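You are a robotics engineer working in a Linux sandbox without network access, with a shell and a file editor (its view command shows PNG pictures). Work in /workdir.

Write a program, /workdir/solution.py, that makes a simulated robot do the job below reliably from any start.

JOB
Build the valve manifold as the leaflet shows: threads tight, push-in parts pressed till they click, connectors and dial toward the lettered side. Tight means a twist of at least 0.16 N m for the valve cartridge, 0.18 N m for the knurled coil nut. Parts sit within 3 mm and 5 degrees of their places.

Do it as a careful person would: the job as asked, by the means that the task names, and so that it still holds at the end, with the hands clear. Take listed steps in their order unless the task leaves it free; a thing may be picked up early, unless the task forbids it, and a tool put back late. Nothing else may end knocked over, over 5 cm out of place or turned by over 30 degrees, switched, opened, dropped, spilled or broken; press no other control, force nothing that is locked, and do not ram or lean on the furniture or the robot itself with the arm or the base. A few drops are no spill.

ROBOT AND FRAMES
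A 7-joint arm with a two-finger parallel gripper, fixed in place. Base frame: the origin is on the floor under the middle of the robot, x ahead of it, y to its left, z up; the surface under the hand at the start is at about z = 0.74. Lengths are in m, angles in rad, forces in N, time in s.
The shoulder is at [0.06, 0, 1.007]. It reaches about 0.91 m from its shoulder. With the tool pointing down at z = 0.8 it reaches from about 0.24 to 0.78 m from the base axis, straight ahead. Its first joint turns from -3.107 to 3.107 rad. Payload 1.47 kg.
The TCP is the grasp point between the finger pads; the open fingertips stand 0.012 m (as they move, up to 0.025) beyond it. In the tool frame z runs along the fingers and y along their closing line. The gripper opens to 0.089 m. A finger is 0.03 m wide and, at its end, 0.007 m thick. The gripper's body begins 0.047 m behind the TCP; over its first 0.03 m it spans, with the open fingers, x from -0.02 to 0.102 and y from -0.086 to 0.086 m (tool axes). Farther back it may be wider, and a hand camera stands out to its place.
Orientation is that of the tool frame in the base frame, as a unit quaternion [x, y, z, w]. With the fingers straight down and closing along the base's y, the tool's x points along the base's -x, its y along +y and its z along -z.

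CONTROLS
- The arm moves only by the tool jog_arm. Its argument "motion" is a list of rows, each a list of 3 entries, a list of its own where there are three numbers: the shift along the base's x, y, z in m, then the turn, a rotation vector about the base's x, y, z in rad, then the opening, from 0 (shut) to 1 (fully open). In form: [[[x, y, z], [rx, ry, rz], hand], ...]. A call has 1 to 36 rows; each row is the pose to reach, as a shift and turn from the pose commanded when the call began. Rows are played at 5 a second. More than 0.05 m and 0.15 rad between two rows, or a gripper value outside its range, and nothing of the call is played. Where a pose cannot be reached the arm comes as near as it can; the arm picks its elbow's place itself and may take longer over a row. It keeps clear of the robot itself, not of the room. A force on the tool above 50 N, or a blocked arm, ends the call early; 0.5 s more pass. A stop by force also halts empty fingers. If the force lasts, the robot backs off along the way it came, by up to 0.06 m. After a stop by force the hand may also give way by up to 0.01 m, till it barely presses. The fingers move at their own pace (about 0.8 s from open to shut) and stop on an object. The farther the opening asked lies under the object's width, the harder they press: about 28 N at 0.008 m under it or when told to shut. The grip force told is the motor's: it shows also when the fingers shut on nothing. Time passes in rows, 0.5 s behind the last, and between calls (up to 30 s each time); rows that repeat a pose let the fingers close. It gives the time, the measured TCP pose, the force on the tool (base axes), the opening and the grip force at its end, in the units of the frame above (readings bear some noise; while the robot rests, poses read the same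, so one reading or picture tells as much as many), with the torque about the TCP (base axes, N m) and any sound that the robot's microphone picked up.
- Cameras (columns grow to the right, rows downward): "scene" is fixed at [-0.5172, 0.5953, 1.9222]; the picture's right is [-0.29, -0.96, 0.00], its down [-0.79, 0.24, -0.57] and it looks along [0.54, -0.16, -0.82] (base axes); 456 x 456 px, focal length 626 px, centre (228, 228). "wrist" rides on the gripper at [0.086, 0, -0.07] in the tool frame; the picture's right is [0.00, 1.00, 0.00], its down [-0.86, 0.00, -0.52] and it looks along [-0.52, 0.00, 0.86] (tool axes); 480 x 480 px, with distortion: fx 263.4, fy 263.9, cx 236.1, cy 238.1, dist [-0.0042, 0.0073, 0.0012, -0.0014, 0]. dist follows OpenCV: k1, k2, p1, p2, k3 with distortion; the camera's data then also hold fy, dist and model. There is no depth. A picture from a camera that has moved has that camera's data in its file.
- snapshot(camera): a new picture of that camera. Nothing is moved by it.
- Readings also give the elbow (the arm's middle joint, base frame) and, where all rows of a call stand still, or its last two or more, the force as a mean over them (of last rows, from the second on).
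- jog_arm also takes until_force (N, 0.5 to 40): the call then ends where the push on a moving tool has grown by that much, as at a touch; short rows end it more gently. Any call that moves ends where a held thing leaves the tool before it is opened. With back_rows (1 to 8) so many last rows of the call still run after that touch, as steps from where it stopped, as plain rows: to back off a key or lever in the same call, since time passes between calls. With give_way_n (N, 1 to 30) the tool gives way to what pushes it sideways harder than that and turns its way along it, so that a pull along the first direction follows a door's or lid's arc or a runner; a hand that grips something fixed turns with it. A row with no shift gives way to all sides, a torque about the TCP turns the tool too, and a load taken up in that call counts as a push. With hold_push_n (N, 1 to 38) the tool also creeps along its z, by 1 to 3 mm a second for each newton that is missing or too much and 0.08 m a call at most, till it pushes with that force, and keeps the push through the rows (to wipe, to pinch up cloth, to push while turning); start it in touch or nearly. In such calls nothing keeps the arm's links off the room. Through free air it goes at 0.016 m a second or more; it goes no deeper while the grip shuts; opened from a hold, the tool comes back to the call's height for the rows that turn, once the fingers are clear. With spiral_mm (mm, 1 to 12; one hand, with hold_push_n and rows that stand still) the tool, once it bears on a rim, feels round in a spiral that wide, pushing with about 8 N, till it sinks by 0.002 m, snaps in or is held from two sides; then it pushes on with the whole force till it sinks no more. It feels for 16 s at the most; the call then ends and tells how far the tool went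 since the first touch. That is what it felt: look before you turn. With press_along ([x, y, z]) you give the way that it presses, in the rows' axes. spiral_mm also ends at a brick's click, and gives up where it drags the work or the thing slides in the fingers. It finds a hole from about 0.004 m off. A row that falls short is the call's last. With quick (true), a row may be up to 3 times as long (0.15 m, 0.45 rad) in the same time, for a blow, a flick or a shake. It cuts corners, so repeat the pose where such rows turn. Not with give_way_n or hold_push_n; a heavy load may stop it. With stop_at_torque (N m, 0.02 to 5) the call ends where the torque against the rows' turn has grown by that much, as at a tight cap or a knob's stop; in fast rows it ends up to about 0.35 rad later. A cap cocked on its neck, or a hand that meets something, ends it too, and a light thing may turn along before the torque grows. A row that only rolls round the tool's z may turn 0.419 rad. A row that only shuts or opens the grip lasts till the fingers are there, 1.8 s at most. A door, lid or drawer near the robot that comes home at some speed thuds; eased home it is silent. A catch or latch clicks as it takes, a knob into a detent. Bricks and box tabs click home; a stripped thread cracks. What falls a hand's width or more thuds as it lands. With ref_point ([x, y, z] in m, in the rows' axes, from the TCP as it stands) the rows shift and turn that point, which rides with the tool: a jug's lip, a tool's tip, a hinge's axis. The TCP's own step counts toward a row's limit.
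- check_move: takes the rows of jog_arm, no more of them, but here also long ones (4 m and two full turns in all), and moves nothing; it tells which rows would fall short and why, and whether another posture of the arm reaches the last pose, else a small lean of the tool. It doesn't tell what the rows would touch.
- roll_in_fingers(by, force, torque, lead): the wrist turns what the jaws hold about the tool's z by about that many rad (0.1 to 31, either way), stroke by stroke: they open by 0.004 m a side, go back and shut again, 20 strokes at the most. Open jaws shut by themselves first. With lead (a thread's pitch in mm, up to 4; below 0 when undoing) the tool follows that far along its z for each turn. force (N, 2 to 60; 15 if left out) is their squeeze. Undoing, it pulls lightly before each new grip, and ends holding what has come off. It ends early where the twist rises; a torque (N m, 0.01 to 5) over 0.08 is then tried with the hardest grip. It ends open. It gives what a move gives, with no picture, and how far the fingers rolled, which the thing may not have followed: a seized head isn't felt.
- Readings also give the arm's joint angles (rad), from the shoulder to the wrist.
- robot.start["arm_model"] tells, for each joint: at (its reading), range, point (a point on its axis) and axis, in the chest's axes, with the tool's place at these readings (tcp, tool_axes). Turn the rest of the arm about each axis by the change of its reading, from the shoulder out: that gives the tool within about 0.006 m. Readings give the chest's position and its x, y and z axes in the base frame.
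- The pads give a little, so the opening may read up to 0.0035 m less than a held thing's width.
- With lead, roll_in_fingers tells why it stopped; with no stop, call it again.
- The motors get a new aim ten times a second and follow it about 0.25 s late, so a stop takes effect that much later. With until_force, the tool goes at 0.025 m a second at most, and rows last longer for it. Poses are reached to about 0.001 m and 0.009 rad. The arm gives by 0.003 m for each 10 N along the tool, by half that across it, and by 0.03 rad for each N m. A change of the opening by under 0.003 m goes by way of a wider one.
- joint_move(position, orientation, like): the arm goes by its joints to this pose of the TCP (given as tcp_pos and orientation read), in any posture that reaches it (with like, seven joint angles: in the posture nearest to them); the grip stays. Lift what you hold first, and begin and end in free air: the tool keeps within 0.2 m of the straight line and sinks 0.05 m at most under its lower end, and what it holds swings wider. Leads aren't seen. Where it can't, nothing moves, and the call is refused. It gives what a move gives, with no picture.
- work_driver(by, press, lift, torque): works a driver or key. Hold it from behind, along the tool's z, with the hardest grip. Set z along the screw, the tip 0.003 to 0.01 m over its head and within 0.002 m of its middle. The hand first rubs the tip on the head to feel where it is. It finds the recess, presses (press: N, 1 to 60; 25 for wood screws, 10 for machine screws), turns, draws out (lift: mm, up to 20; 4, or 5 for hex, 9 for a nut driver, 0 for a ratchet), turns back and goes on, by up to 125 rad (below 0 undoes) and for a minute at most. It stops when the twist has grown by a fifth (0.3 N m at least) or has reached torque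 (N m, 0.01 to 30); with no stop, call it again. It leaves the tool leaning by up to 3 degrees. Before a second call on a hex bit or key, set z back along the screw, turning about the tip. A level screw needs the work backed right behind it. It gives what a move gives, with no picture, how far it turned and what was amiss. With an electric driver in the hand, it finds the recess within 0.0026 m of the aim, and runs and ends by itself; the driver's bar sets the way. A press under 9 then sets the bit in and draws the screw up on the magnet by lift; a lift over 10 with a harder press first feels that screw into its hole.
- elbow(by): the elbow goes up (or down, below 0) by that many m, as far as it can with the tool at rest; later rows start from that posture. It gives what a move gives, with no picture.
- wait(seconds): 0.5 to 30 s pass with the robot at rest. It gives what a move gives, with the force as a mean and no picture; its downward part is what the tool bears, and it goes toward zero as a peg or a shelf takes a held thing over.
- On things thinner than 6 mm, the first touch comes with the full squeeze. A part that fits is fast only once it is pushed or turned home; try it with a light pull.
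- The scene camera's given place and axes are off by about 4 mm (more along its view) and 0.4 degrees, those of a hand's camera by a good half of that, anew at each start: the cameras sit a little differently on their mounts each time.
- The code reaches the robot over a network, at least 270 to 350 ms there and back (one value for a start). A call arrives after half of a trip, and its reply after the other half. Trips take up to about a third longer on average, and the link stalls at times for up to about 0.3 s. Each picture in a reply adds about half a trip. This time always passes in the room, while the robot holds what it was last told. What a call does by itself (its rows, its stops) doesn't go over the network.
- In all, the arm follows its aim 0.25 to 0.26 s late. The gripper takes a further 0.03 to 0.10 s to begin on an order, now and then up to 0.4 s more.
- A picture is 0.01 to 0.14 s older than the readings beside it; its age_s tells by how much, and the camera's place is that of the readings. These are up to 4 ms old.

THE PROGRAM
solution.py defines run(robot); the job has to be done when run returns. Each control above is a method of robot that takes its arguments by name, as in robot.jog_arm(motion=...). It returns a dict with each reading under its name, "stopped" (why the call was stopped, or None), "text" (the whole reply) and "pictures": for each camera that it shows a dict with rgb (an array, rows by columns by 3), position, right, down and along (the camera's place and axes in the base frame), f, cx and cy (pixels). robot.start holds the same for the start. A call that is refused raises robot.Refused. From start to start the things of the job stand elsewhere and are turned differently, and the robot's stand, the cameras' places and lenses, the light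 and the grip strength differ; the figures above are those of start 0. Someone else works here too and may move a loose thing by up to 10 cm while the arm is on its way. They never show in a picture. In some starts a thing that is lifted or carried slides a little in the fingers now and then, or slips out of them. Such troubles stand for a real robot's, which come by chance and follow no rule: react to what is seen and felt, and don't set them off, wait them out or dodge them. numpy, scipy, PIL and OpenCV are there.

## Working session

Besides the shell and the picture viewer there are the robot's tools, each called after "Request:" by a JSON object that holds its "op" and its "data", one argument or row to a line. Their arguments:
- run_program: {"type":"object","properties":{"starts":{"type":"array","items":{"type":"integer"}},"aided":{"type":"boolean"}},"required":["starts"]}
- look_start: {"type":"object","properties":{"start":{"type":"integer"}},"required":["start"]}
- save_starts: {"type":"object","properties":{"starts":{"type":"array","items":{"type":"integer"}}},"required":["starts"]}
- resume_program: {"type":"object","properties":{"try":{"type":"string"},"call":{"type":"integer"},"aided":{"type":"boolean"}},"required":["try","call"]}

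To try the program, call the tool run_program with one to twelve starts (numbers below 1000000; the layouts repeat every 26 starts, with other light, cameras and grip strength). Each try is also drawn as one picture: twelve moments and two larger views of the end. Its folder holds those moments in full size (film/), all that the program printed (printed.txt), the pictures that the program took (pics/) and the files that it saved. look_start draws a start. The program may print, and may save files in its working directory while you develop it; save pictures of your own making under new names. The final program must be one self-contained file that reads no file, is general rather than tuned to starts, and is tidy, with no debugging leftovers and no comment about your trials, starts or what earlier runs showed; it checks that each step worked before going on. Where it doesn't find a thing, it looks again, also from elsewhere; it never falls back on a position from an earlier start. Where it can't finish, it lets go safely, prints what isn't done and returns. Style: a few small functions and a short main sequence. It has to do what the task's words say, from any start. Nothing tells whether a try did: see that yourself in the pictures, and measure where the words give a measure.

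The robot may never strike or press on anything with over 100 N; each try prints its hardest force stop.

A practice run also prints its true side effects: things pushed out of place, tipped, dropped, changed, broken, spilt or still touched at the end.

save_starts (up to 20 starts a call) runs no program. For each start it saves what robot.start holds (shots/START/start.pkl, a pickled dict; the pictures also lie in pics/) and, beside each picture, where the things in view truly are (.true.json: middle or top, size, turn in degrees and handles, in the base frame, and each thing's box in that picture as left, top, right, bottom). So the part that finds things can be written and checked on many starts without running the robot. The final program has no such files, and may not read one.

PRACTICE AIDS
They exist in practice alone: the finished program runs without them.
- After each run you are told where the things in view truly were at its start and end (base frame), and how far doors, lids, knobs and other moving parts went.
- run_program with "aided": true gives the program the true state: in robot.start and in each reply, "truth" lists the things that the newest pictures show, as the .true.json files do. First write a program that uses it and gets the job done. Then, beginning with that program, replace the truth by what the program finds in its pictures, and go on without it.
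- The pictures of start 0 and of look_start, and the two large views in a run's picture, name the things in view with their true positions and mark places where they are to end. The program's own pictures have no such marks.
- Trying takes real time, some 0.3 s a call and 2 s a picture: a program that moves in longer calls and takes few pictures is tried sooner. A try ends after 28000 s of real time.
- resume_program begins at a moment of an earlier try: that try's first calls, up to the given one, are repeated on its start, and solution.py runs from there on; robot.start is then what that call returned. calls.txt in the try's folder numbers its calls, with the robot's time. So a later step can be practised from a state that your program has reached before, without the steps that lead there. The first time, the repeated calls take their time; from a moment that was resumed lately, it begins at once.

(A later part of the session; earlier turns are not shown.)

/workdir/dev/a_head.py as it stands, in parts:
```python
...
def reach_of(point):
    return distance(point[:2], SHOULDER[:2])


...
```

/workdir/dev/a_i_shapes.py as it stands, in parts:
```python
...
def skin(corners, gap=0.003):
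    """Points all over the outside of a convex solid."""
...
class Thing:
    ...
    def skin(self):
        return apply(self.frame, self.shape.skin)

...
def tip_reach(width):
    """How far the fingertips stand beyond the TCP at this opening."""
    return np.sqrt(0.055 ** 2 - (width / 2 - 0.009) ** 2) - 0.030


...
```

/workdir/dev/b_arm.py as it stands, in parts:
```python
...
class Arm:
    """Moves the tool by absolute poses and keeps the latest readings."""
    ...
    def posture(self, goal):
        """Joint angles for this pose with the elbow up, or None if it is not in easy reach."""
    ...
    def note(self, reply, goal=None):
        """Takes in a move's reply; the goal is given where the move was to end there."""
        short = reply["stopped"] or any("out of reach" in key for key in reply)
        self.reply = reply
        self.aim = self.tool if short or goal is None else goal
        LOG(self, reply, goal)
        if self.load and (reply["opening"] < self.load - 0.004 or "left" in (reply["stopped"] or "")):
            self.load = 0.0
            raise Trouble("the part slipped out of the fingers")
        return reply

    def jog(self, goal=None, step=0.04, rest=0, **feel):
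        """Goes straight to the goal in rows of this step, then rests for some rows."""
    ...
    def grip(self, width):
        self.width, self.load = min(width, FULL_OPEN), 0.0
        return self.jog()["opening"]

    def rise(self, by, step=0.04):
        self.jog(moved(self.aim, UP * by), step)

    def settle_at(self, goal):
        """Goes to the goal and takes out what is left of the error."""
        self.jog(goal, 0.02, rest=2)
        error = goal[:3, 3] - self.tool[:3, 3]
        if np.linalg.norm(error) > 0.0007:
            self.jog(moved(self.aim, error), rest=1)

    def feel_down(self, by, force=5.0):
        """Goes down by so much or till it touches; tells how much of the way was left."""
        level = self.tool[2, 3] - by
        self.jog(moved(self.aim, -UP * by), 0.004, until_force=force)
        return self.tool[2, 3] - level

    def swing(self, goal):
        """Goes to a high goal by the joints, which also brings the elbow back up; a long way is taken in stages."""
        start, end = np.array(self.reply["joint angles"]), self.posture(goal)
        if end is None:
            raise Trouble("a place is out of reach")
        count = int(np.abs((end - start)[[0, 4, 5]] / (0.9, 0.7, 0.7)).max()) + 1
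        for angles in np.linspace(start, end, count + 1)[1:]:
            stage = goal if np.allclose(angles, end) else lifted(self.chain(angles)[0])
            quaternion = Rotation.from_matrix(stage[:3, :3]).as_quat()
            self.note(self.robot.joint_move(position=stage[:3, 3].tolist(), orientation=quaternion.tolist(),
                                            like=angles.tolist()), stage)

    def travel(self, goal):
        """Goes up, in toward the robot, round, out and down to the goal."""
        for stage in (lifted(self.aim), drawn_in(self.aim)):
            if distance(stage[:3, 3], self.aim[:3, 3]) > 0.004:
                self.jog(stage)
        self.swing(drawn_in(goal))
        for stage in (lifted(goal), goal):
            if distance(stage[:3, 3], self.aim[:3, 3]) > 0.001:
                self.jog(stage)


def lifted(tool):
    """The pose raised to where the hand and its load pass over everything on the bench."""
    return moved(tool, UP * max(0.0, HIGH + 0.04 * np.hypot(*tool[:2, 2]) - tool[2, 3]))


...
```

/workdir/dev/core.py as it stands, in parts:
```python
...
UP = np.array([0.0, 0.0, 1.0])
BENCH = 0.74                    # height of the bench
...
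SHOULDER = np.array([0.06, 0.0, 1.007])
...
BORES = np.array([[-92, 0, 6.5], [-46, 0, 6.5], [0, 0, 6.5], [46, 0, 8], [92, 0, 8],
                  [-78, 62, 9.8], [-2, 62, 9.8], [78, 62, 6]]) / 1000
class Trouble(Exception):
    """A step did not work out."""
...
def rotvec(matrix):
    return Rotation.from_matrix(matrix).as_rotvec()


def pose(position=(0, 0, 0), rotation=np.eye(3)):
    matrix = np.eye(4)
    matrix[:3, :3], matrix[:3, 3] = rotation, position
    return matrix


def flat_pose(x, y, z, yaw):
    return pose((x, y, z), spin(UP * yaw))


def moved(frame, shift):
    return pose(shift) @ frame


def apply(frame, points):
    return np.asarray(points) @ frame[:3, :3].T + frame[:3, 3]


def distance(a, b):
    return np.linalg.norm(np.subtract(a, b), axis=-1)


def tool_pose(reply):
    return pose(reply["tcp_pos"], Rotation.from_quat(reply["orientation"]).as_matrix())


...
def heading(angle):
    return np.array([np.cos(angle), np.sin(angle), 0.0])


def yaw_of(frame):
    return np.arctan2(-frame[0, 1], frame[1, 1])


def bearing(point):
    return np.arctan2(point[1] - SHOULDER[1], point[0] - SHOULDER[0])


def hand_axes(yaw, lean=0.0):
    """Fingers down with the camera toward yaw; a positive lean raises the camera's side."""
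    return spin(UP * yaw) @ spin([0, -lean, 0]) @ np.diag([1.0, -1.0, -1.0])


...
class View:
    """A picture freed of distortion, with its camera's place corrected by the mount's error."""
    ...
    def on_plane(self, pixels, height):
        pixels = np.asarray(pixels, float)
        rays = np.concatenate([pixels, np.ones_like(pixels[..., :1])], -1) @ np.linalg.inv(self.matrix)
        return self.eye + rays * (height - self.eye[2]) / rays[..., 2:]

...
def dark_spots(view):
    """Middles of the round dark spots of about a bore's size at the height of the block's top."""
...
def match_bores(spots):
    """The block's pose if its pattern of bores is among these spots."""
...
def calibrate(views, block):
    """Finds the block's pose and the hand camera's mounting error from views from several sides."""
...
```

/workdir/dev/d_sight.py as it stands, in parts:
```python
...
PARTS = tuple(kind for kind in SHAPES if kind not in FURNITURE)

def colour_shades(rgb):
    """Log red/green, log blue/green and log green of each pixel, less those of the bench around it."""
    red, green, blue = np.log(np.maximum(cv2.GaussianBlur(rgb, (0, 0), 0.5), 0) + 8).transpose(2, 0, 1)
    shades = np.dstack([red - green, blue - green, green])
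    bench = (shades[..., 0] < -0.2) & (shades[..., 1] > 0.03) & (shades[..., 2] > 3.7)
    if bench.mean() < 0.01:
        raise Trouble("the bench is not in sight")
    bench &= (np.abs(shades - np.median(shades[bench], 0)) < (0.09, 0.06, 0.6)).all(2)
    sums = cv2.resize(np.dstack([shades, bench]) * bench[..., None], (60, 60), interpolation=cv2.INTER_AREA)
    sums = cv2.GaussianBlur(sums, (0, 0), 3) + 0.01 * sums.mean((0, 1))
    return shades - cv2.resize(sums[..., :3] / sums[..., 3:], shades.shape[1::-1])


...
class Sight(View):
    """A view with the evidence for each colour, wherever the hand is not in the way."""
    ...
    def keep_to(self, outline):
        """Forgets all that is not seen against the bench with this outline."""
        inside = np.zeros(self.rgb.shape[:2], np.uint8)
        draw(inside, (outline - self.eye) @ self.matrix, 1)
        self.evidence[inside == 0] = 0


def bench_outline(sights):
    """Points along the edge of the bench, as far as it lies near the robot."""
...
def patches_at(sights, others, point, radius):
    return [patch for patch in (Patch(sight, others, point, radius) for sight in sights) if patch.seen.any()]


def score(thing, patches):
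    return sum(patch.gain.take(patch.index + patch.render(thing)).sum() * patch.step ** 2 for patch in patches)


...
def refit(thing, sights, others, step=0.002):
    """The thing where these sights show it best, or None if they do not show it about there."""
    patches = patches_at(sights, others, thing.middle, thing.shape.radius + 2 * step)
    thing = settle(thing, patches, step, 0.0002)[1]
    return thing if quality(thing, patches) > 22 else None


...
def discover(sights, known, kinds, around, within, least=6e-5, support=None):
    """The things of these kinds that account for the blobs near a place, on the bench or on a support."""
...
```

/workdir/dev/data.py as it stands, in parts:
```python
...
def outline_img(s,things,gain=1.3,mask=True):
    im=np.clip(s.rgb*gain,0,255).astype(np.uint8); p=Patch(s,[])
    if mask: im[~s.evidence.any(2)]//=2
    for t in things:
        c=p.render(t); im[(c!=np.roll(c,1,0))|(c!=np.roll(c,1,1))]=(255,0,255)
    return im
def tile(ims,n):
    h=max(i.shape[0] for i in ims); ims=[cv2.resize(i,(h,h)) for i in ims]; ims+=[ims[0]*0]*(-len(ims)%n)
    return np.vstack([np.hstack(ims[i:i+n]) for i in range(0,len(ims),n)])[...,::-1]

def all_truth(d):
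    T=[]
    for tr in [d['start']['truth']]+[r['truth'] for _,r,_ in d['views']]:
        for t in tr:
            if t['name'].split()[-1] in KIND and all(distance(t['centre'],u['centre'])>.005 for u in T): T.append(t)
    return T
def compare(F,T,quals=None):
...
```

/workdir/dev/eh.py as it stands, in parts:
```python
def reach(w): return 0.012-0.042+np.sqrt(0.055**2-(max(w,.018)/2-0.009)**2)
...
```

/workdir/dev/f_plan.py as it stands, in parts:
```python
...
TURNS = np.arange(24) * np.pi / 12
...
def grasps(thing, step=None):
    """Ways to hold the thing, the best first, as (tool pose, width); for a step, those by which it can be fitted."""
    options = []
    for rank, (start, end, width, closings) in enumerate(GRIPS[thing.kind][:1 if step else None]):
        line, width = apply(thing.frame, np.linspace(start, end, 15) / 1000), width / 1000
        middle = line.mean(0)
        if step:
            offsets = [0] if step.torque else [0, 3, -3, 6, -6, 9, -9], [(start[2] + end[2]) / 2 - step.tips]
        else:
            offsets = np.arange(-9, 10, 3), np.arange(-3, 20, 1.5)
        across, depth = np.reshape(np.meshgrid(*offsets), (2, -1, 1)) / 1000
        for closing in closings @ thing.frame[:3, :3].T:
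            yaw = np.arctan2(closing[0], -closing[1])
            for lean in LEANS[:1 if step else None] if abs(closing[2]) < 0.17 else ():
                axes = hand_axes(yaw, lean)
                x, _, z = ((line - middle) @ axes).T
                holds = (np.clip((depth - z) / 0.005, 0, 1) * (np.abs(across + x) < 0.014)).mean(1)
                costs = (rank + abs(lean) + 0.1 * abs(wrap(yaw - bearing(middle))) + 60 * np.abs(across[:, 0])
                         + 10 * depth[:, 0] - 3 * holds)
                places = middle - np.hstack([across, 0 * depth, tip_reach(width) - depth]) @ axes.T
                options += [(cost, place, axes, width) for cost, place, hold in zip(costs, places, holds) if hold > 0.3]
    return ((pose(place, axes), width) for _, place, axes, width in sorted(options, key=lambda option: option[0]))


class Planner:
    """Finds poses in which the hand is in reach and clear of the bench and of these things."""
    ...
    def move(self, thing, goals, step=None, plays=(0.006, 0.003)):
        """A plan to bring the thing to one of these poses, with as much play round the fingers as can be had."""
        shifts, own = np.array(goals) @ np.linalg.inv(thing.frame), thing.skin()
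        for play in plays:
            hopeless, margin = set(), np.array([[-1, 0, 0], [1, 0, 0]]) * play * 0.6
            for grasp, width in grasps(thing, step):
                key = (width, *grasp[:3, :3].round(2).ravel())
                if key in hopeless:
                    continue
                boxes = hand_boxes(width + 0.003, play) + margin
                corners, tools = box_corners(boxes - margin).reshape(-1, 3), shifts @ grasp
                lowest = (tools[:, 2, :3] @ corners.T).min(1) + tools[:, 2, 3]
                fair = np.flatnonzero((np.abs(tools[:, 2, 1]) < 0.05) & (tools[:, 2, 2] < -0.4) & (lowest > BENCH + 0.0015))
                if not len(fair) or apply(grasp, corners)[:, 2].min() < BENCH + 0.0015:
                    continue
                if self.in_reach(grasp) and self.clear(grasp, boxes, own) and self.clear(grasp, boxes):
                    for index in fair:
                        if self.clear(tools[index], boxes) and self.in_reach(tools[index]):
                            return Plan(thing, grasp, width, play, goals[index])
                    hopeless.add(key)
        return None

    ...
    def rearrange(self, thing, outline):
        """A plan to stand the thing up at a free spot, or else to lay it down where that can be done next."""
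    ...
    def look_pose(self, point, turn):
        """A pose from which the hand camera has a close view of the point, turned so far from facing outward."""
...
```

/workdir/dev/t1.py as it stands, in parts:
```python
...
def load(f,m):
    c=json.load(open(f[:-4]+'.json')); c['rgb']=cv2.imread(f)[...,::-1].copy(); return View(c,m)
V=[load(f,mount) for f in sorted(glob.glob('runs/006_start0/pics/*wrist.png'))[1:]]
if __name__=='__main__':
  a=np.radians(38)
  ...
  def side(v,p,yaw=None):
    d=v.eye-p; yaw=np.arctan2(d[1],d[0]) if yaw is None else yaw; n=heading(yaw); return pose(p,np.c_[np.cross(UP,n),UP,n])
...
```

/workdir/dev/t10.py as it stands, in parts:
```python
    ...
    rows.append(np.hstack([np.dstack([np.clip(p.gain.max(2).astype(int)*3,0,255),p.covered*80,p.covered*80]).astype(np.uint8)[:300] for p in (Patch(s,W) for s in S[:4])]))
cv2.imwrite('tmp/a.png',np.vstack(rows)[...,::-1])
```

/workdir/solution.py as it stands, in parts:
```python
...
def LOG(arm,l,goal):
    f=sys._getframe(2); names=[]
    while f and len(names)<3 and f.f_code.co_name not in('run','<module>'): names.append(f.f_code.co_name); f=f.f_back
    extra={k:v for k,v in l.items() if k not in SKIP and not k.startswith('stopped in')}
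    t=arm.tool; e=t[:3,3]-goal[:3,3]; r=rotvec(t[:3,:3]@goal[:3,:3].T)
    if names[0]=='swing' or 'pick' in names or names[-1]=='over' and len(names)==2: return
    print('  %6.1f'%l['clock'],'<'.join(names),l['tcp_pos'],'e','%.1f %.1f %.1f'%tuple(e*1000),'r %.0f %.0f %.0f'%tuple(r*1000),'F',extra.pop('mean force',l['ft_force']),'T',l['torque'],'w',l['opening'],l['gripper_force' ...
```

```bash
cd /workdir; python - <<'E'
s=open('dev/b_arm.py').read()
s=s.replace("        LOG(self, reply, goal)\n","")
old=s[s.index("    def feel_down("):s.index("    def swing(")]
new='''    def feel_to(self, goal, force=5.0):
        """Goes down to the goal or till it touches; tells how far above the goal it ended."""
        self.jog(goal, 0.004, until_force=force)
        return self.tool[2, 3] - goal[2, 3]

    def roll(self, by, torque):
        """Screws what is between the fingers on, and ends open; tells why it stopped, if it did."""
        self.load = 0.0
        reply = self.note(self.robot.roll_in_fingers(by=by, lead=np.sign(by) * 1.5, torque=torque))
        self.width = reply["opening"]
        return reply["stopped"] or ""

    def picture(self, camera="wrist"):
        return self.robot.snapshot(camera=camera)["pictures"][camera]

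'''
s=s.replace(old,new)
s=s.replace('''            if distance(stage[:3, 3], self.aim[:3, 3]) > 0.001:
                self.jog(stage)
''','''            if distance(stage[:3, 3], self.aim[:3, 3]) > 0.001:
                self.jog(stage, rest=int(stage is goal))
''')
open('dev/b_arm.py','w').write(s)
s=open('dev/f_plan.py').read()
s=s.replace('''                    for index in fair:
''','''                    for index in sorted(fair, key=lambda i: -tools[i, :3, 0] @ heading(bearing(tools[i, :3, 3]))):
''')
s=s.replace("[(start[2] + end[2]) / 2 - step.tips]","[(start[2] + end[2]) / 2 - 1000 * step.tips]")
open('dev/f_plan.py','w').write(s)
E
cat > dev/g_cell.py <<'E'

# ---------------------------------------------------------------- knowing the bench

class Cell:
    """What is known of the bench and the things on it."""

    def __init__(self, arm):
        self.arm, self.mount = arm, np.zeros(6)
        self.block = self.outline = None
        self.furniture, self.loose, self.fitted = [], [], []

    def things(self, but=None):
        return [thing for thing in self.furniture + self.loose + self.fitted if thing is not but]

    def planner(self, but=None):
        return Planner(self.arm, self.things(but))

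    def look(self, tool=None):
        """A sight from this pose, or from where the hand is."""
        if tool is not None:
            self.arm.travel(tool)
        sight = Sight(self.arm.picture(), self.arm.reply, self.mount)
        if self.outline is not None:
            sight.keep_to(self.outline)
        return sight

    def look_over(self, point, yaw):
        """A sight with the fingers pointing down at this point, or at the nearest one in reach."""
        for inward in sorted(np.arange(-0.1, 0.4, 0.02), key=abs):
            tool = pose(point - inward * heading(bearing(point)), hand_axes(yaw))
            if reach_of(tool[:3, 3]) < 0.6 and self.arm.posture(tool) is not None:
                return self.look(tool)
        raise Trouble("a place is out of reach")

    def find_block(self):
        """The block's rough pose, from looks along the bench that begin at its middle."""
        scene = View(self.arm.picture("scene"))
        blue = scene.on_plane(np.argwhere(bench_pixels(log_shades(scene.rgb)))[:, ::-1], BENCH)
        middle = bearing(blue[distance(blue, SHOULDER) < 0.85].mean(0))
        for radius, turn in itertools.product((0.5, 0.36), (0, 0.4, -0.4, 0.8, -0.8, 1.2, -1.2)):
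            point = SHOULDER * [1, 1, 0] + radius * heading(middle + turn) + UP * 1.03
            if (block := match_bores(dark_spots(self.look_over(point, middle + turn)))) is not None:
                return block
        raise Trouble("the block is not found")

    def sweep(self, block, aside=0.02):
        """Sights of the whole bench, from along a line through the block."""
        return [self.look_over(apply(block, (x, aside, 0.24)), yaw_of(block) + np.pi)
                for x in np.linspace(-0.54, 0.45, 7)]

    def survey(self):
        """Measures the block's pose and the camera's mounting, and finds all things on the bench."""
        block = self.find_block()
        yaws = yaw_of(block) + np.array([0, np.pi / 2, np.pi])
        sights = [self.look_over(apply(block, (0, y, 0.15)), yaw) for y, yaw in zip((0.031, -0.014, 0.031), yaws)]
        sights += self.sweep(block)
        block, self.mount, error = calibrate(sights, block)
        if error > 0.4:
            raise Trouble("the views of the block do not agree")
        self.block, self.outline = Thing("block", block), bench_outline(sights)
        for sight in sights:
            sight.keep_to(self.outline)
        self.furniture = [self.block] + discover(sights, [self.block], ("rack", "leaflet"), SHOULDER, 1.0, least=0.006)
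        self.loose = discover(sights, self.furniture, PARTS, SHOULDER, 0.9)

    def search(self, aside):
        """Looks the bench over anew, and the tops of the block and the rack."""
        sights = self.sweep(self.block.frame, aside)
        self.loose = []
        for support in [None] + [thing for thing in self.furniture if thing.kind != "leaflet"]:
            self.loose += discover(sights, self.things(), PARTS, SHOULDER, 0.9, support=support)

    def inspect(self, thing):
        """Renews what is known around a loose thing by close looks from two sides; gives those sights."""
        planner, level = self.planner(), thing.skin()[:, 2].min()
        tools = [planner.look_pose(thing.middle, turn) for turn in (-0.8, 0.8)]
        sights = [self.look(tool) for tool in tools if tool is not None]
        for index, other in enumerate(self.loose):
            if distance(other.middle, thing.middle) < 0.15:
                self.loose[index] = other is not thing and refit(other, sights, self.things(other)) or other
        self.loose.remove(thing)
        support = next((other for other in self.furniture if abs(other.skin()[:, 2].max() - level) < 0.003), None)
        self.loose += discover(sights, self.things(), PARTS, thing.middle, 0.13, support=support)
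        return sights

    def find(self, kind):
        """A loose part of this kind that has just been seen from close by, and the sights of it."""
        asides = [0.02, -0.08, 0.12]
        for _ in range(12):
            parts = [thing for thing in self.loose if thing.kind == kind]
            if not parts and not asides:
                break
            if not parts:
                self.search(asides.pop(0))
                continue
            guess = min(parts, key=lambda part: distance(part.middle, self.block.middle) + (not part.upright))
            sights = self.inspect(guess)
            for part in self.loose:
                if part.kind == kind and part not in parts and distance(part.middle, guess.middle) < 0.015:
                    return part, sights
        raise Trouble(f"no {kind} is found")
E
cat > dev/h_job.py <<'E'

# ---------------------------------------------------------------- handling parts

def pick(cell, plan, sights):
    """Takes a part by the plan; gives the tool's pose as seen from the part."""
    arm, thing = cell.arm, plan.thing
    arm.grip(plan.width + 0.003 + 2 * plan.play)
    sight, others = cell.look(moved(plan.grasp, UP * 0.06)), cell.things(thing)
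    seen = refit(thing, [sight], others)
    if not seen or distance(seen.middle, thing.middle) > 0.004:
        raise Trouble("the part is no longer where it was")
    grasp = moved(plan.grasp, (refit(thing, sights + [sight], others, 0.0008) or seen).middle - thing.middle)
    if arm.feel_to(grasp) > 0.002:
        raise Trouble("something is in the way of the fingers")
    arm.settle_at(grasp)
    if abs(arm.grip(0) - plan.width) > 0.004:
        arm.grip(plan.width + 2 * plan.play)
        raise Trouble("the fingers missed the part")
    arm.load = arm.reply["opening"]
    cell.loose.remove(thing)
    error = (arm.tool[:3, 3] - grasp[:3, 3]) @ grasp[:3, :3] * [1, 0, 1]     # the fingers centre it along their y
    return np.linalg.inv(thing.frame) @ plan.grasp @ pose(error)


def put_down(cell, plan, goal, hold):
    """Sets the held part down on the bench in this pose."""
    arm, tool = cell.arm, goal @ hold
    arm.travel(moved(tool, UP * 0.025))
    arm.feel_to(moved(tool, -UP * 0.001), force=3)
    arm.grip(plan.width + 0.003 + 2 * plan.play)
    cell.loose.append(Thing(plan.thing.kind, goal))
    arm.rise(0.06, step=0.02)


def fetch(cell, step, seats):
    """Takes a part so that it can be brought to one of the seats; stands it up or makes room first if need be."""
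    for _ in range(5):
        part, sights = cell.find(step.kind)
        if part.upright and (plan := cell.planner(part).move(part, seats, step)):
            return plan, pick(cell, plan, sights)
        for thing in sorted(cell.loose, key=lambda other: distance(other.middle, part.middle))[:3]:
            if plan := cell.planner(thing).rearrange(thing, cell.outline):
                put_down(cell, plan, plan.goal, pick(cell, plan, sights))
                break
    raise Trouble(f"no {step.kind} can be taken")


# ---------------------------------------------------------------- fitting parts

def feel_in(arm, step, seat):
    """Lowers the held part toward its seat, and feels round and pushes if it stops short; tells if it clicked."""
    left, heard = arm.feel_to(moved(seat, -UP * 0.0005), force=4), arm.reply.get("heard")
    if left > step.thread + 0.0015 or step.finish is press_home and not heard:
        heard = arm.jog(rest=3, hold_push_n=25 if step.finish is press_home else 8, spiral_mm=3).get("heard")
    if not heard and arm.tool[2, 3] - seat[2, 3] > step.thread + 0.005:
        raise Trouble(f"the {step.kind} does not go in")
    return bool(heard)


def let_go(arm, plan):
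    arm.grip(plan.width + 0.003 + 2 * plan.play)


def standing_proud(arm, part, push=0):
    """Touches a fitted part's top with the shut fingers, or pushes on it; tells how far it stands too high."""
    top = pose((*part.frame[:2, 3], part.skin()[:, 2].max() + tip_reach(0)), hand_axes(yaw_of(arm.aim) + np.pi))
    arm.jog(moved(top, UP * 0.02), 0.02)
    arm.grip(0)
    arm.feel_to(moved(top, -UP * 0.003), force=3)
    if push:
        arm.jog(rest=12, hold_push_n=push)
    height = arm.tool[2, 3] - top[2, 3]
    arm.rise(0.02)
    return height


def drop_in(cell, step, plan, seat, clicked):
    """Lets the part fall down its bore, and feels that it is gone."""
    arm = cell.arm
    let_go(arm, plan)
    arm.jog(moved(seat, UP * 0.0005), rest=2)
    if arm.grip(0) > 0.005:
        arm.load = arm.reply["opening"]
        raise Trouble(f"the {step.kind} sticks in the bore's mouth")


def press_home(cell, step, plan, seat, clicked):
    """Lets go of a part that has clicked, and presses on the top of one that has not."""
    let_go(cell.arm, plan)
    if not clicked and standing_proud(cell.arm, Thing(step.kind, plan.goal), push=35) > 0.001:
        raise Trouble(f"the {step.kind} does not click home")


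def screw_home(cell, step, plan, seat, clicked):
    """Screws the part down till the twist is high enough, and feels that it is down."""
    arm = cell.arm
    for _ in range(6):
        why = arm.roll(25, step.torque)
        slip = re.search(r"about ([\d.]+) N m", why)
        if "rose to the torque" in why or slip and float(slip[1]) >= 0.2:
            if standing_proud(arm, Thing(step.kind, plan.goal)) < 0.0015:
                return
            arm.grip(plan.width + 0.014)
        arm.jog(pose(seat[:3, 3] + UP * 0.003, hand_axes(yaw_of(arm.aim) + np.pi)), 0.01)
    raise Trouble(f"the {step.kind} does not get tight")


def turn_square(cell, step, plan, seat, clicked):
    """Lets go of the coil, and turns it on its stem till its terminal is seen to face the lettered side."""
    arm, coil = cell.arm, Thing(step.kind, plan.goal)
    for _ in range(3):
        let_go(arm, plan)
        patches = patches_at([cell.look(coil_view(cell, coil))], cell.things(), coil.middle, 0.05)
        turn = max(np.arange(-0.6, 0.6, 0.006), key=lambda turn: score(Thing("coil", coil.frame @ flat_pose(0, 0, 0, turn)), patches))
        if abs(turn) < 0.035:
            return
        arm.travel(moved(seat, UP * 0.05))
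        arm.feel_to(seat)
        arm.grip(0)
        arm.jog(seat @ flat_pose(0, 0, 0, turn), rest=2)
    raise Trouble("the coil does not sit square")


def coil_view(cell, coil):
    return pose(apply(coil.frame, (0, 0, 0.13)), hand_axes(yaw_of(coil.frame) + np.pi / 2))


# A step's heights are those of the part's foot over the block's top: where it first meets its place (mouth) and
# where it is let go (seat). The fingertips stand at tips over the foot.
Step = namedtuple("Step", "kind bores finish tips mouth seat yaws aside thread torque", defaults=(TURNS, 0, 0, 0))
FRONT = -np.pi / 2
STEPS = (
    Step("strainer", (5, 6), drop_in, 0.009, 0, -0.007),
    Step("cartridge", (5, 6), screw_home, 0.0195, 0, -0.017, thread=0.006, torque=0.4),
    Step("poppet", (3, 4), drop_in, 0.011, 0, -0.009),
    Step("bung", (3, 4), press_home, 0.0125, 0, -0.0098),
    Step("stopper", (0, 1, 2), press_home, 0.0115, 0, -0.009),
    Step("coil", (5, 6), turn_square, 0.020, 0.059, 0.012, [FRONT]),
    Step("nut", (5, 6), screw_home, 0.003, 0.060, 0.0525, thread=0.0075, torque=0.26),
    Step("connector", (5, 6), press_home, 0.008, 0.042, 0.0325, [FRONT, -FRONT], aside=-0.0345),
    Step("gauge", (7,), press_home, 0.034, 0, -0.012, [FRONT]),
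)


def fit(cell, step, bore):
    """Fetches a part and fits it at this bore."""
    arm, (x, y, _) = cell.arm, BORES[bore]
    plan, hold = fetch(cell, step, [cell.block.frame @ flat_pose(x, y + step.aside, step.seat, yaw) for yaw in step.yaws])
    try:
        seat = plan.goal @ hold
        above = moved(seat, UP * (step.mouth - step.seat + 0.012))
        cell.look(moved(above, UP * 0.02))
        arm.settle_at(above)
        seat = moved(seat, (arm.aim - above)[:3, 3] * [1, 1, 0])
        step.finish(cell, step, plan, seat, feel_in(arm, step, seat))
    except (Trouble, arm.robot.Refused):
        if arm.load:
            put_down(cell, plan, plan.thing.frame, hold)
        raise
    if step.finish is not drop_in:
        cell.fitted.append(Thing(step.kind, plan.goal))


def persist(arm, action, *arguments):
    """Does the action, and tries it again after trouble."""
    for attempts_left in range(4, -1, -1):
        try:
            return action(*arguments)
        except (Trouble, arm.robot.Refused) as trouble:
            print(f"Trouble: {trouble}.")
            if not attempts_left:
                raise
            arm.note(arm.robot.wait(seconds=0.5))


def run(robot):
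    arm = Arm(robot)
    cell, to_do = Cell(arm), [(step, bore) for step in STEPS for bore in step.bores]
    try:
        persist(arm, cell.survey)
        while to_do:
            persist(arm, fit, cell, *to_do[0])
            to_do.pop(0)
        print("The manifold is built.")
    except (Trouble, robot.Refused):
        print("Not fitted:", ", ".join(step.kind for step, _ in to_do))
    arm.jog(lifted(arm.aim))
E
python - <<'E'
s=open('/workdir/dev/d_sight.py').read()
old=s[s.index("def colour_shades"):s.index("    if bench.mean()")]
new='''def log_shades(rgb):
    """Log red/green, log blue/green and log green of each pixel."""
    red, green, blue = np.log(np.maximum(cv2.GaussianBlur(rgb, (0, 0), 0.5), 0) + 8).transpose(2, 0, 1)
    return np.dstack([red - green, blue - green, green])


def bench_pixels(shades):
    return (shades[..., 0] < -0.2) & (shades[..., 1] > 0.03) & (shades[..., 2] > 3.7)


def colour_shades(rgb):
    """The shades of each pixel, less those of the bench around it."""
    shades = log_shades(rgb)
    bench = bench_pixels(shades)
'''
s=s.replace(old,new)
open('/workdir/dev/d_sight.py','w').write(s)
E
cat > dev/log.py <<'E'


import pickle, time, sys, traceback
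SKIP=('stopped','text','clock','tcp_pos','orientation','ft_force','torque','opening','gripper_force','joint angles','elbow','chest position','chest axes','pictures','truth',"joints allow a turn about the tool's z of")
LOGF=open('log.txt','w'); REC=[]; STATE={}
def L(*a): print(*a,file=LOGF,flush=True)
def callers(n=4,skip=2):
    f=sys._getframe(skip); names=[]
    while f and len(names)<n and f.f_code.co_name not in('run','<module>','persist'):
        if not f.f_code.co_name.startswith(('w_','<')): names.append(f.f_code.co_name)
        f=f.f_back
    return '<'.join(names)
def desc(t): return t and '%s(%.4f %.4f %.3f yaw %.0f tilt %.0f)'%(t.kind,*t.middle,np.degrees(yaw_of(t.frame)),np.degrees(np.arccos(np.clip(t.frame[2,2],-1,1))))
def wrapped(owner,name):
    def deco(w):
        old=owner[name] if isinstance(owner,dict) else getattr(owner,name)
        def w_new(*a,**k): return w(old,*a,**k)
        owner.__setitem__(name,w_new) if isinstance(owner,dict) else setattr(owner,name,w_new)
    return deco
G=globals()
@wrapped(Arm,'note')
def w_note(old,arm,l,goal=None):
    STATE['n']=STATE.get('n',0)+1
    extra={k:v for k,v in l.items() if k not in SKIP and not k.startswith('stopped in')}
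    t=tool_pose(l); g=t if goal is None else goal; e=t[:3,3]-g[:3,3]; r=rotvec(t[:3,:3]@g[:3,:3].T)
    L('  #%d %6.1f'%(STATE['n'],l['clock']),callers(),l['tcp_pos'],'e','%.1f %.1f %.1f'%tuple(e*1000),'r %.0f %.0f %.0f'%tuple(r*1000),'F',extra.pop('mean force',l['ft_force']),'T',l['torque'],'w',l['opening'],l['gripper_force'],(l['stopped'] or '').split('; the commanded')[0],extra or '')
    return old(arm,l,goal)
@wrapped(Arm,'picture')
def w_picture(old,arm,camera='wrist'):
    STATE['n']=STATE.get('n',0)+1
    r=arm.robot.snapshot(camera=camera); p=r['pictures'][camera]; c=STATE.get('cell')
    REC.append(dict(n=STATE['n'],who=callers(),camera=camera,pic={k:v for k,v in p.items() if k!='rgb'},reply={k:v for k,v in arm.reply.items() if k not in('pictures','truth')},truth=r.get('truth'),step=STATE.get('step'),hold=STATE.get('hold'),
        things=c and [(t.kind,t.frame) for t in c.things()]))
    STATE['truth']=r.get('truth'); L('  #%d picture'%STATE['n'],callers())
    return p
def versus(t):
    c=[u for u in STATE.get('truth') or [] if u['name'].endswith(t.kind)]
    if not c: return ''
    u=min(c,key=lambda u:distance(u['centre'],t.middle))
    return 'true %s yaw %s tilt %s err %.1f %.1f'%(u['centre'],u['yaw'],u['tilt'],*(1000*(t.middle-u['centre'])[:2]))
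@wrapped(Cell,'survey')
def w_survey(old,cell):
    STATE['cell']=cell; t=time.process_time(); old(cell)
    L('SURVEY cpu %.0f'%(time.process_time()-t),(cell.mount*1000).round(1),*map(desc,cell.furniture))
    for t in cell.loose: L('    ',desc(t),versus(t))
    have=sorted(t.kind for t in cell.loose); want=sorted(s.kind for s in STEPS for b in s.bores)
    if have!=want: print('survey differs',[k for k in set(have+want) if have.count(k)>want.count(k)],'lack',[k for k in set(have+want) if have.count(k)<want.count(k)])
@wrapped(Cell,'search')
def w_search(old,cell,*a):
    old(cell,*a); print('search',STATE['n'],STATE.get('step')); L('SEARCH',*map(desc,cell.loose))
@wrapped(Cell,'inspect')
def w_inspect(old,cell,thing):
    r=old(cell,thing); L('INSPECT',desc(thing),len(r),'->',*[desc(t)+' '+versus(t) for t in cell.loose if distance(t.middle,thing.middle)<.03]); return r
@wrapped(G,'calibrate')
def w_cal(old,*a):
    r=old(*a); L('CAL',r[0][:2,3],np.degrees(yaw_of(r[0])),r[2]); return r
@wrapped(G,'pick')
def w_pick(old,cell,plan,*a):
    L('PICK',desc(plan.thing),'width',plan.width,'play',plan.play,'lean %.2f'%np.arcsin(plan.grasp[2,0]),'to',desc(Thing(plan.thing.kind,plan.goal)))
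    STATE['hold']=None; STATE['hold']=r=old(cell,plan,*a); return r
@wrapped(G,'put_down')
def w_put(old,cell,plan,*a):
    print('put down',desc(plan.thing),STATE['n']); return old(cell,plan,*a)
@wrapped(G,'standing_proud')
def w_proud(old,*a,**k):
    r=old(*a,**k); L('PROUD %.1f'%(1000*r)); return r
@wrapped(G,'fit')
def w_fit(old,cell,step,bore):
    STATE['step']=(step.kind,bore); L('FIT',step.kind,bore); t=time.process_time()
    try: old(cell,step,bore)
    except Exception as e:
        L('TROUBLE',e); print(step.kind,bore,'#',STATE['n'],end=' '); raise
    L('DONE',step.kind,bore,'cpu %.1f'%(time.process_time()-t))
@wrapped(G,'run')
def w_run(old,robot):
    try: old(robot)
    finally:
        c=STATE.get('cell')
        pickle.dump(dict(rec=REC,mount=c and c.mount,outline=c and c.outline,model=robot.start['arm_model']),open('rec.pkl','wb'))
        print('clock',c and c.arm.reply['clock'],'calls',STATE.get('n'))
E
cat > dev/mk.sh <<'E'
#!/bin/bash
cd /workdir; cat dev/[a-d]_*.py dev/[f-z]_*.py > dev/core.py; cat dev/core.py dev/log.py "$@" > solution.py
E
dev/mk.sh; python -c "import solution"; wc dev/core.py; cat dev/a_i_shapes.py | head -3
```

```text
 1110  6629 54767 dev/core.py

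# ---------------------------------------------------------------- shapes
```

```bash
cd /workdir; rm -f log.txt; cat > dev/t12.py <<'E'
exec(open('/workdir/dev/core.py').read()); exec(open('/workdir/dev/data.py').read())
import sys,time,types
cv2.setNumThreads(1)
sets=pickle.load(open('tmp/sets.pkl','rb'))
for k in map(int,sys.argv[1:]):
    f,d,block,mount=sets[k]
    cache=f'tmp/world{k}.pkl'
    scene=View(d['start']['pictures']['scene'])
    blue = scene.on_plane(np.argwhere(bench_pixels(log_shades(scene.rgb)))[:, ::-1], BENCH)
    print(f[-16:-9],'bearing',round(bearing(blue[distance(blue, SHOULDER) < 0.85].mean(0)),2),round(bearing(apply(block,(0,.03,0))),2),'r',round(reach_of(apply(block,(0,.03,0))),2))
    if not os.path.exists(cache):
        S=[Sight(r['pictures']['wrist'],a,mount) for tag,r,a in d['views'] if tag in('survey','cal')]
        block,mount,e=calibrate(S,block); o=bench_outline(S)
        for s in S: s.keep_to(o)
        W=[Thing('block',block)]; W+=discover(S,W,('rack','leaflet'),SHOULDER,1,.006); t=time.time()
        F=discover(S,W,PARTS,SHOULDER,.9); print('  %.0fs e %.2f'%(time.time()-t,e),compare(F,all_truth(d)))
        pickle.dump((o,[(t.kind,t.frame) for t in W],[(t.kind,t.frame) for t in F]),open(cache,'wb'))
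    o,W,F=pickle.load(open(cache,'rb'))
    cell=Cell(Arm(types.SimpleNamespace(start=d['start']))); cell.outline=o
    cell.furniture=[Thing(*t) for t in W]; cell.block=cell.furniture[0]; cell.loose=[Thing(*t) for t in F]
    out=[]
    for step in STEPS:
        for bore in step.bores:
            x,y,_=BORES[bore]; seats=[cell.block.frame @ flat_pose(x, y + step.aside, step.seat, yaw) for yaw in step.yaws]
            parts=[t for t in cell.loose if t.kind==step.kind]
            if not parts: out.append('NO '+step.kind); continue
            part=min(parts, key=lambda part: distance(part.middle, cell.block.middle) + (not part.upright)); t=time.time()
            looks=[cell.planner().look_pose(part.middle,turn) is not None for turn in (-.8,.8)]
            if not all(looks): out.append(f'looks {step.kind} {looks} r={reach_of(part.middle):.2f}')
            for i in range(3):
                plan=part.upright and cell.planner(part).move(part,seats,step)
                if plan: break
                plan=cell.planner(part).rearrange(part,o)
                if not plan: out.append(f'STUCK {step.kind} r={reach_of(part.middle):.2f} up={part.upright}'); break
                out.append(f'[{step.kind} up={part.upright} r={reach_of(part.middle):.2f} w={plan.width} lean {np.arcsin(plan.grasp[2,0]):.2f} play {plan.play}]')
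                cell.loose.remove(part); part=Thing(part.kind,plan.goal); cell.loose.append(part)
            cell.loose.remove(part)
            if plan and plan.play<.006: out.append(f'tight {step.kind}')
            if step.finish is not drop_in: cell.fitted.append(Thing(step.kind,seats[0]))
            if time.time()-t>3: out.append(f'slow {step.kind} {time.time()-t:.0f}')
    print('  ',*out,flush=True)
E
(python dev/t12.py 0 1 2 3 4 5 > tmp/o1 2>&1 &  python dev/t12.py 6 7 8 9 10 11 > tmp/o2 2>&1; wait); cat tmp/o1 tmp/o2
```

```text
Still running in the background as job /tmp/bash_jobs.1000/828ec018996a (pid 3131).
```

```bash
cd /workdir; cat tmp/o1 tmp/o2; ps aux | grep t12 | head
```

```text
_start1 bearing 0.99 0.83 r 0.54
  21s e 0.14 n=18/16 err 1.2 max 3.4 off coil 3.4; yaw coil 5; off coil 2.7; yaw connector 89; EXTRA gauge [0.309 0.64  0.773] up=True; EXTRA stopper [0.061 0.555 0.752] up=True
   slow poppet 3 STUCK connector r=0.84 up=True slow connector 7
start11 bearing 0.45 0.83 r 0.49
  26s e 0.14 n=21/16 err 0.8 max 1.6 MISS strainer [0.252, 0.186, 0.749]; EXTRA gauge [0.377 0.737 0.773] up=True; EXTRA gauge [0.177 0.335 0.773] up=True; EXTRA stopper [0.091 0.396 0.752] up=True; EXTRA gauge [0.412 0.771 0.758] up=False; EXTRA cartridge [0.38  0.717 0.751] up=False; EXTRA cartridge [0.375 0.743 0.751] up=False
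   NO strainer [cartridge up=True r=0.80 w=0.026 lean 0.40 play 0.006] [stopper up=False r=0.70 w=0.0188 lean -0.44 play 0.006] [connector up=True r=0.43 w=0.026 lean 0.00 play 0.006] slow connector 6
start13 bearing 0.37 0.17 r 0.48
  26s e 0.17 n=18/16 err 1.1 max 3.7 off coil 3.1; off coil 2.6; off stopper 3.7; EXTRA gauge [0.461 0.558 0.773] up=True; EXTRA stopper [0.414 0.504 0.752] up=True
   [cartridge up=True r=0.77 w=0.026 lean 0.40 play 0.006] [stopper up=True r=0.71 w=0.0188 lean 0.20 play 0.006] slow stopper 12 [stopper up=False r=0.60 w=0.0188 lean -0.44 play 0.006]
start15 bearing 0.36 0.07 r 0.42
  24s e 0.15 n=18/16 err 1.1 max 2.9 off coil 2.1; off poppet 2.9; yaw connector 87; EXTRA gauge [0.353 0.47  0.75 ] up=False; EXTRA stopper [0.402 0.483 0.749] up=False
   [poppet up=True r=0.27 w=0.0136 lean -0.20 play 0.006] slow stopper 3 [stopper up=False r=0.59 w=0.0188 lean -0.20 play 0.006] [stopper up=False r=0.56 w=0.0188 lean -0.44 play 0.006] slow stopper 13 [gauge up=False r=0.55 w=0.043 lean 0.00 play 0.006] [gauge up=False r=0.35 w=0.043 lean -0.44 play 0.006] slow gauge 6
start17 bearing 0.26 0.83 r 0.54
  31s e 0.14 n=20/16 err 1.0 max 2.0 EXTRA gauge [0.256 0.395 0.773] up=True; EXTRA stopper [0.274 0.646 0.752] up=True; EXTRA cartridge [0.481 0.66  0.751] up=False; EXTRA cartridge [0.529 0.718 0.751] up=False
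   [cartridge up=True r=0.78 w=0.026 lean 0.40 play 0.006] [poppet up=True r=0.76 w=0.0136 lean 0.40 play 0.006] slow poppet 6 [bung up=False r=0.47 w=0.0208 lean 0.00 play 0.003] [bung up=False r=0.52 w=0.0208 lean -0.44 play 0.006] slow bung 11 slow stopper 3
start18 bearing 0.52 0.19 r 0.43
  25s e 0.13 n=18/16 err 1.2 max 3.0 off coil 3.0; off cartridge 2.4; EXTRA gauge [0.551 0.534 0.773] up=True; EXTRA stopper [0.364 0.462 0.752] up=True
   [cartridge up=False r=0.38 w=0.014 lean 0.20 play 0.006] [cartridge up=False r=0.47 w=0.014 lean 1.05 play 0.006] slow cartridge 10 [stopper up=True r=0.71 w=0.0188 lean 0.20 play 0.006] slow stopper 4 [gauge up=True r=0.73 w=0.043 lean 0.20 play 0.006] [gauge up=True r=0.41 w=0.043 lean 0.00 play 0.006] [gauge up=True r=0.41 w=0.043 lean 0.00 play 0.006]
_start2 bearing 0.5 0.07 r 0.42
  24s e 0.14 n=18/16 err 1.1 max 2.8 off coil 2.0; off poppet 2.8; EXTRA gauge [0.553 0.432 0.773] up=True; EXTRA stopper [0.365 0.505 0.752] up=True
   [strainer up=True r=0.24 w=0.016399999999999998 lean -0.20 play 0.006] slow strainer 4 [cartridge up=False r=0.37 w=0.076 lean 0.00 play 0.006] [cartridge up=False r=0.56 w=0.014 lean 1.05 play 0.006] slow cartridge 22
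start21 bearing 0.38 0.93 r 0.49
  31s e 0.17 n=21/17 err 1.3 max 2.8 off strainer 2.2; off strainer 2.8; off coil 2.1; EXTRA gauge [0.357 0.778 0.75 ] up=False; EXTRA gauge [0.222 0.595 0.773] up=True; EXTRA cartridge [0.365 0.737 0.751] up=False; EXTRA gauge [0.385 0.804 0.75 ] up=False
   [cartridge up=True r=0.80 w=0.026 lean 0.60 play 0.006] [cartridge up=True r=0.77 w=0.026 lean 0.40 play 0.006] STUCK stopper r=0.65 up=True slow stopper 219
agent     3158  0.0  0.0   4320  2672 ?        S    17:50   0:00 grep t12
```

```bash
cd /workdir; cat tmp/o2 | tail -8; kill 3137; cat > dev/t13.py <<'E'
exec(open('/workdir/dev/core.py').read()); exec(open('/workdir/dev/data.py').read())
import sys
def top(things,o,size=500,centre=(.3,.3),span=1.3):
    im=np.full((size,size,3),255,np.uint8); P=lambda p:(np.c_[-(p[:,1]-centre[1]),-(p[:,0]-centre[0])]/span*size+size/2).astype(np.int32)
    cv2.polylines(im,[P(o)],True,(200,100,0)); 
    for t in things:
        for s in t.shape.solids: cv2.polylines(im,[cv2.convexHull(P(apply(t.frame,s[1])))],True,(0,0,0))
        cv2.putText(im,t.kind[:4],tuple(map(int,P(t.middle[None])[0]+[4,-4])),0,.33,(0,0,255))
    cv2.circle(im,tuple(map(int,P(SHOULDER[None])[0])),5,(0,150,0),-1)
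    return im
if __name__=='__main__':
    ims=[]
    for k in map(int,sys.argv[1:]):
        o,W,F=pickle.load(open(f'tmp/world{k}.pkl','rb')); ims.append(top([Thing(*t) for t in W+F],o))
    cv2.imwrite('tmp/a.png',tile(ims,3)[...,::-1])
E
python dev/t13.py 0 1 4 7 8 5
```

```text
_start2 bearing 0.5 0.07 r 0.42
  24s e 0.14 n=18/16 err 1.1 max 2.8 off coil 2.0; off poppet 2.8; EXTRA gauge [0.553 0.432 0.773] up=True; EXTRA stopper [0.365 0.505 0.752] up=True
   [strainer up=True r=0.24 w=0.016399999999999998 lean -0.20 play 0.006] slow strainer 4 [cartridge up=False r=0.37 w=0.076 lean 0.00 play 0.006] [cartridge up=False r=0.56 w=0.014 lean 1.05 play 0.006] slow cartridge 22
start21 bearing 0.38 0.93 r 0.49
  31s e 0.17 n=21/17 err 1.3 max 2.8 off strainer 2.2; off strainer 2.8; off coil 2.1; EXTRA gauge [0.357 0.778 0.75 ] up=False; EXTRA gauge [0.222 0.595 0.773] up=True; EXTRA cartridge [0.365 0.737 0.751] up=False; EXTRA gauge [0.385 0.804 0.75 ] up=False
   [cartridge up=True r=0.80 w=0.026 lean 0.60 play 0.006] [cartridge up=True r=0.77 w=0.026 lean 0.40 play 0.006] STUCK stopper r=0.65 up=True slow stopper 219
```

View /workdir/tmp/a.png

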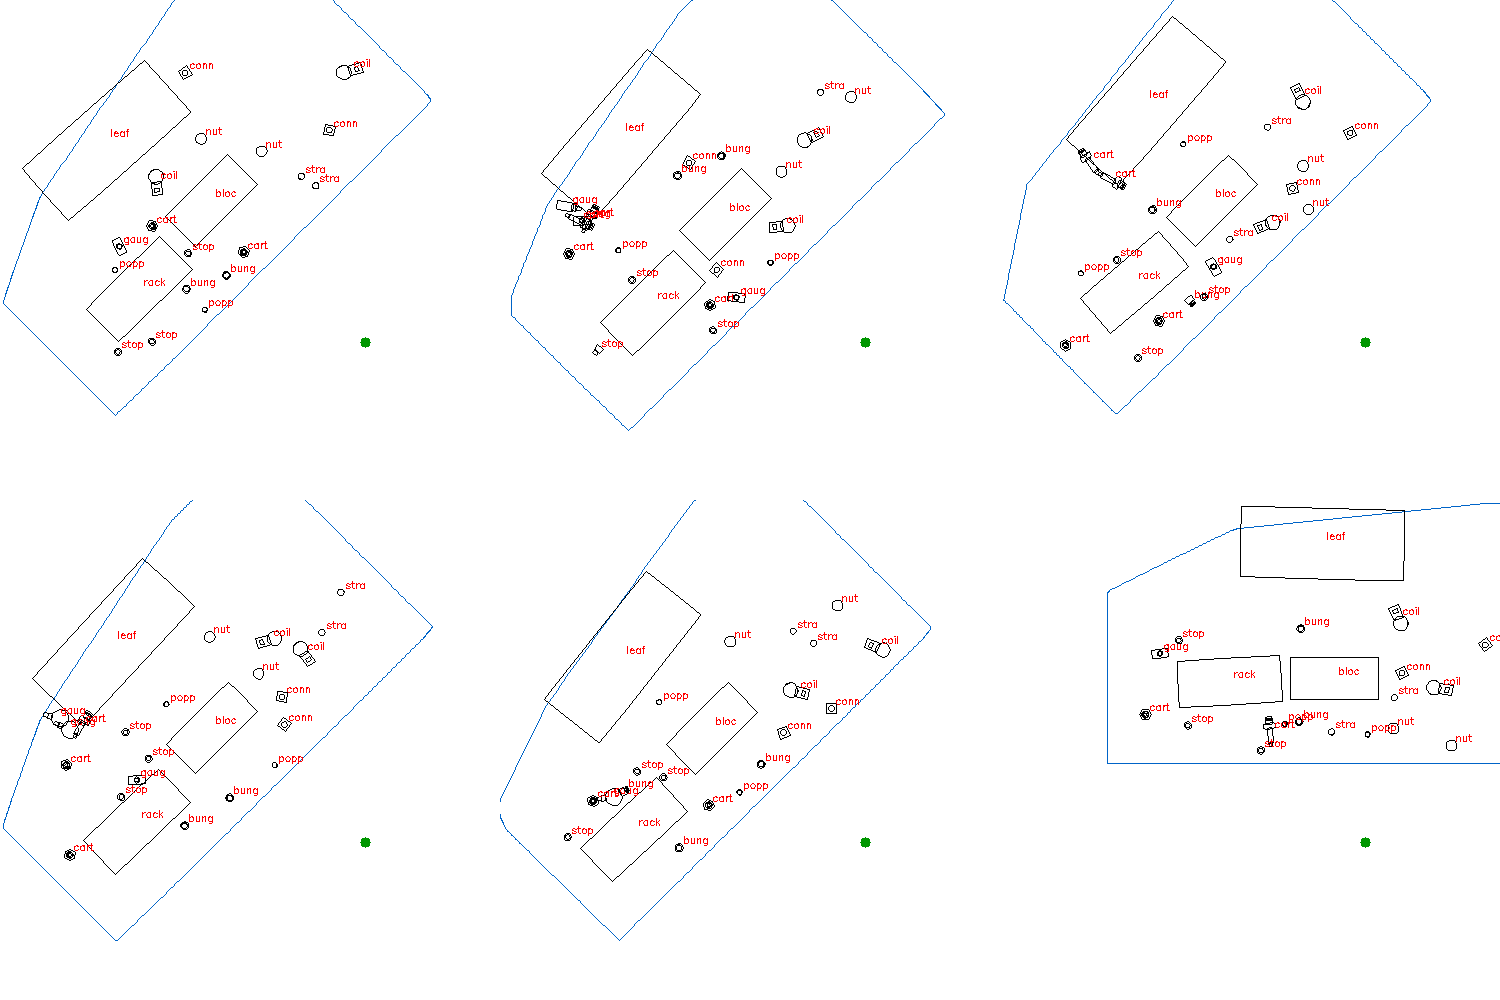

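```bash
cd /workdir; cat > dev/t14.py <<'E'
exec(open('/workdir/dev/core.py').read()); exec(open('/workdir/dev/data.py').read())
import sys
sets=pickle.load(open('tmp/sets.pkl','rb')); ims=[]
for k in map(int,sys.argv[1:]):
    f,d,block,mount=sets[k]; o,W,F=pickle.load(open(f'tmp/world{k}.pkl','rb'))
    S=[Sight(r['pictures']['wrist'],a,mount) for tag,r,a in d['views'] if tag in('survey',)]
    for s in S[1:5]:
        s.keep_to(o); ims.append(outline_img(s,[Thing(*t) for t in W+F])[:330])
cv2.imwrite('tmp/a.png',np.vstack([np.hstack(ims[i:i+4]) for i in range(0,len(ims),4)])[...,::-1])
E
python dev/t14.py 7 8 1
```

```text
(no output)
```

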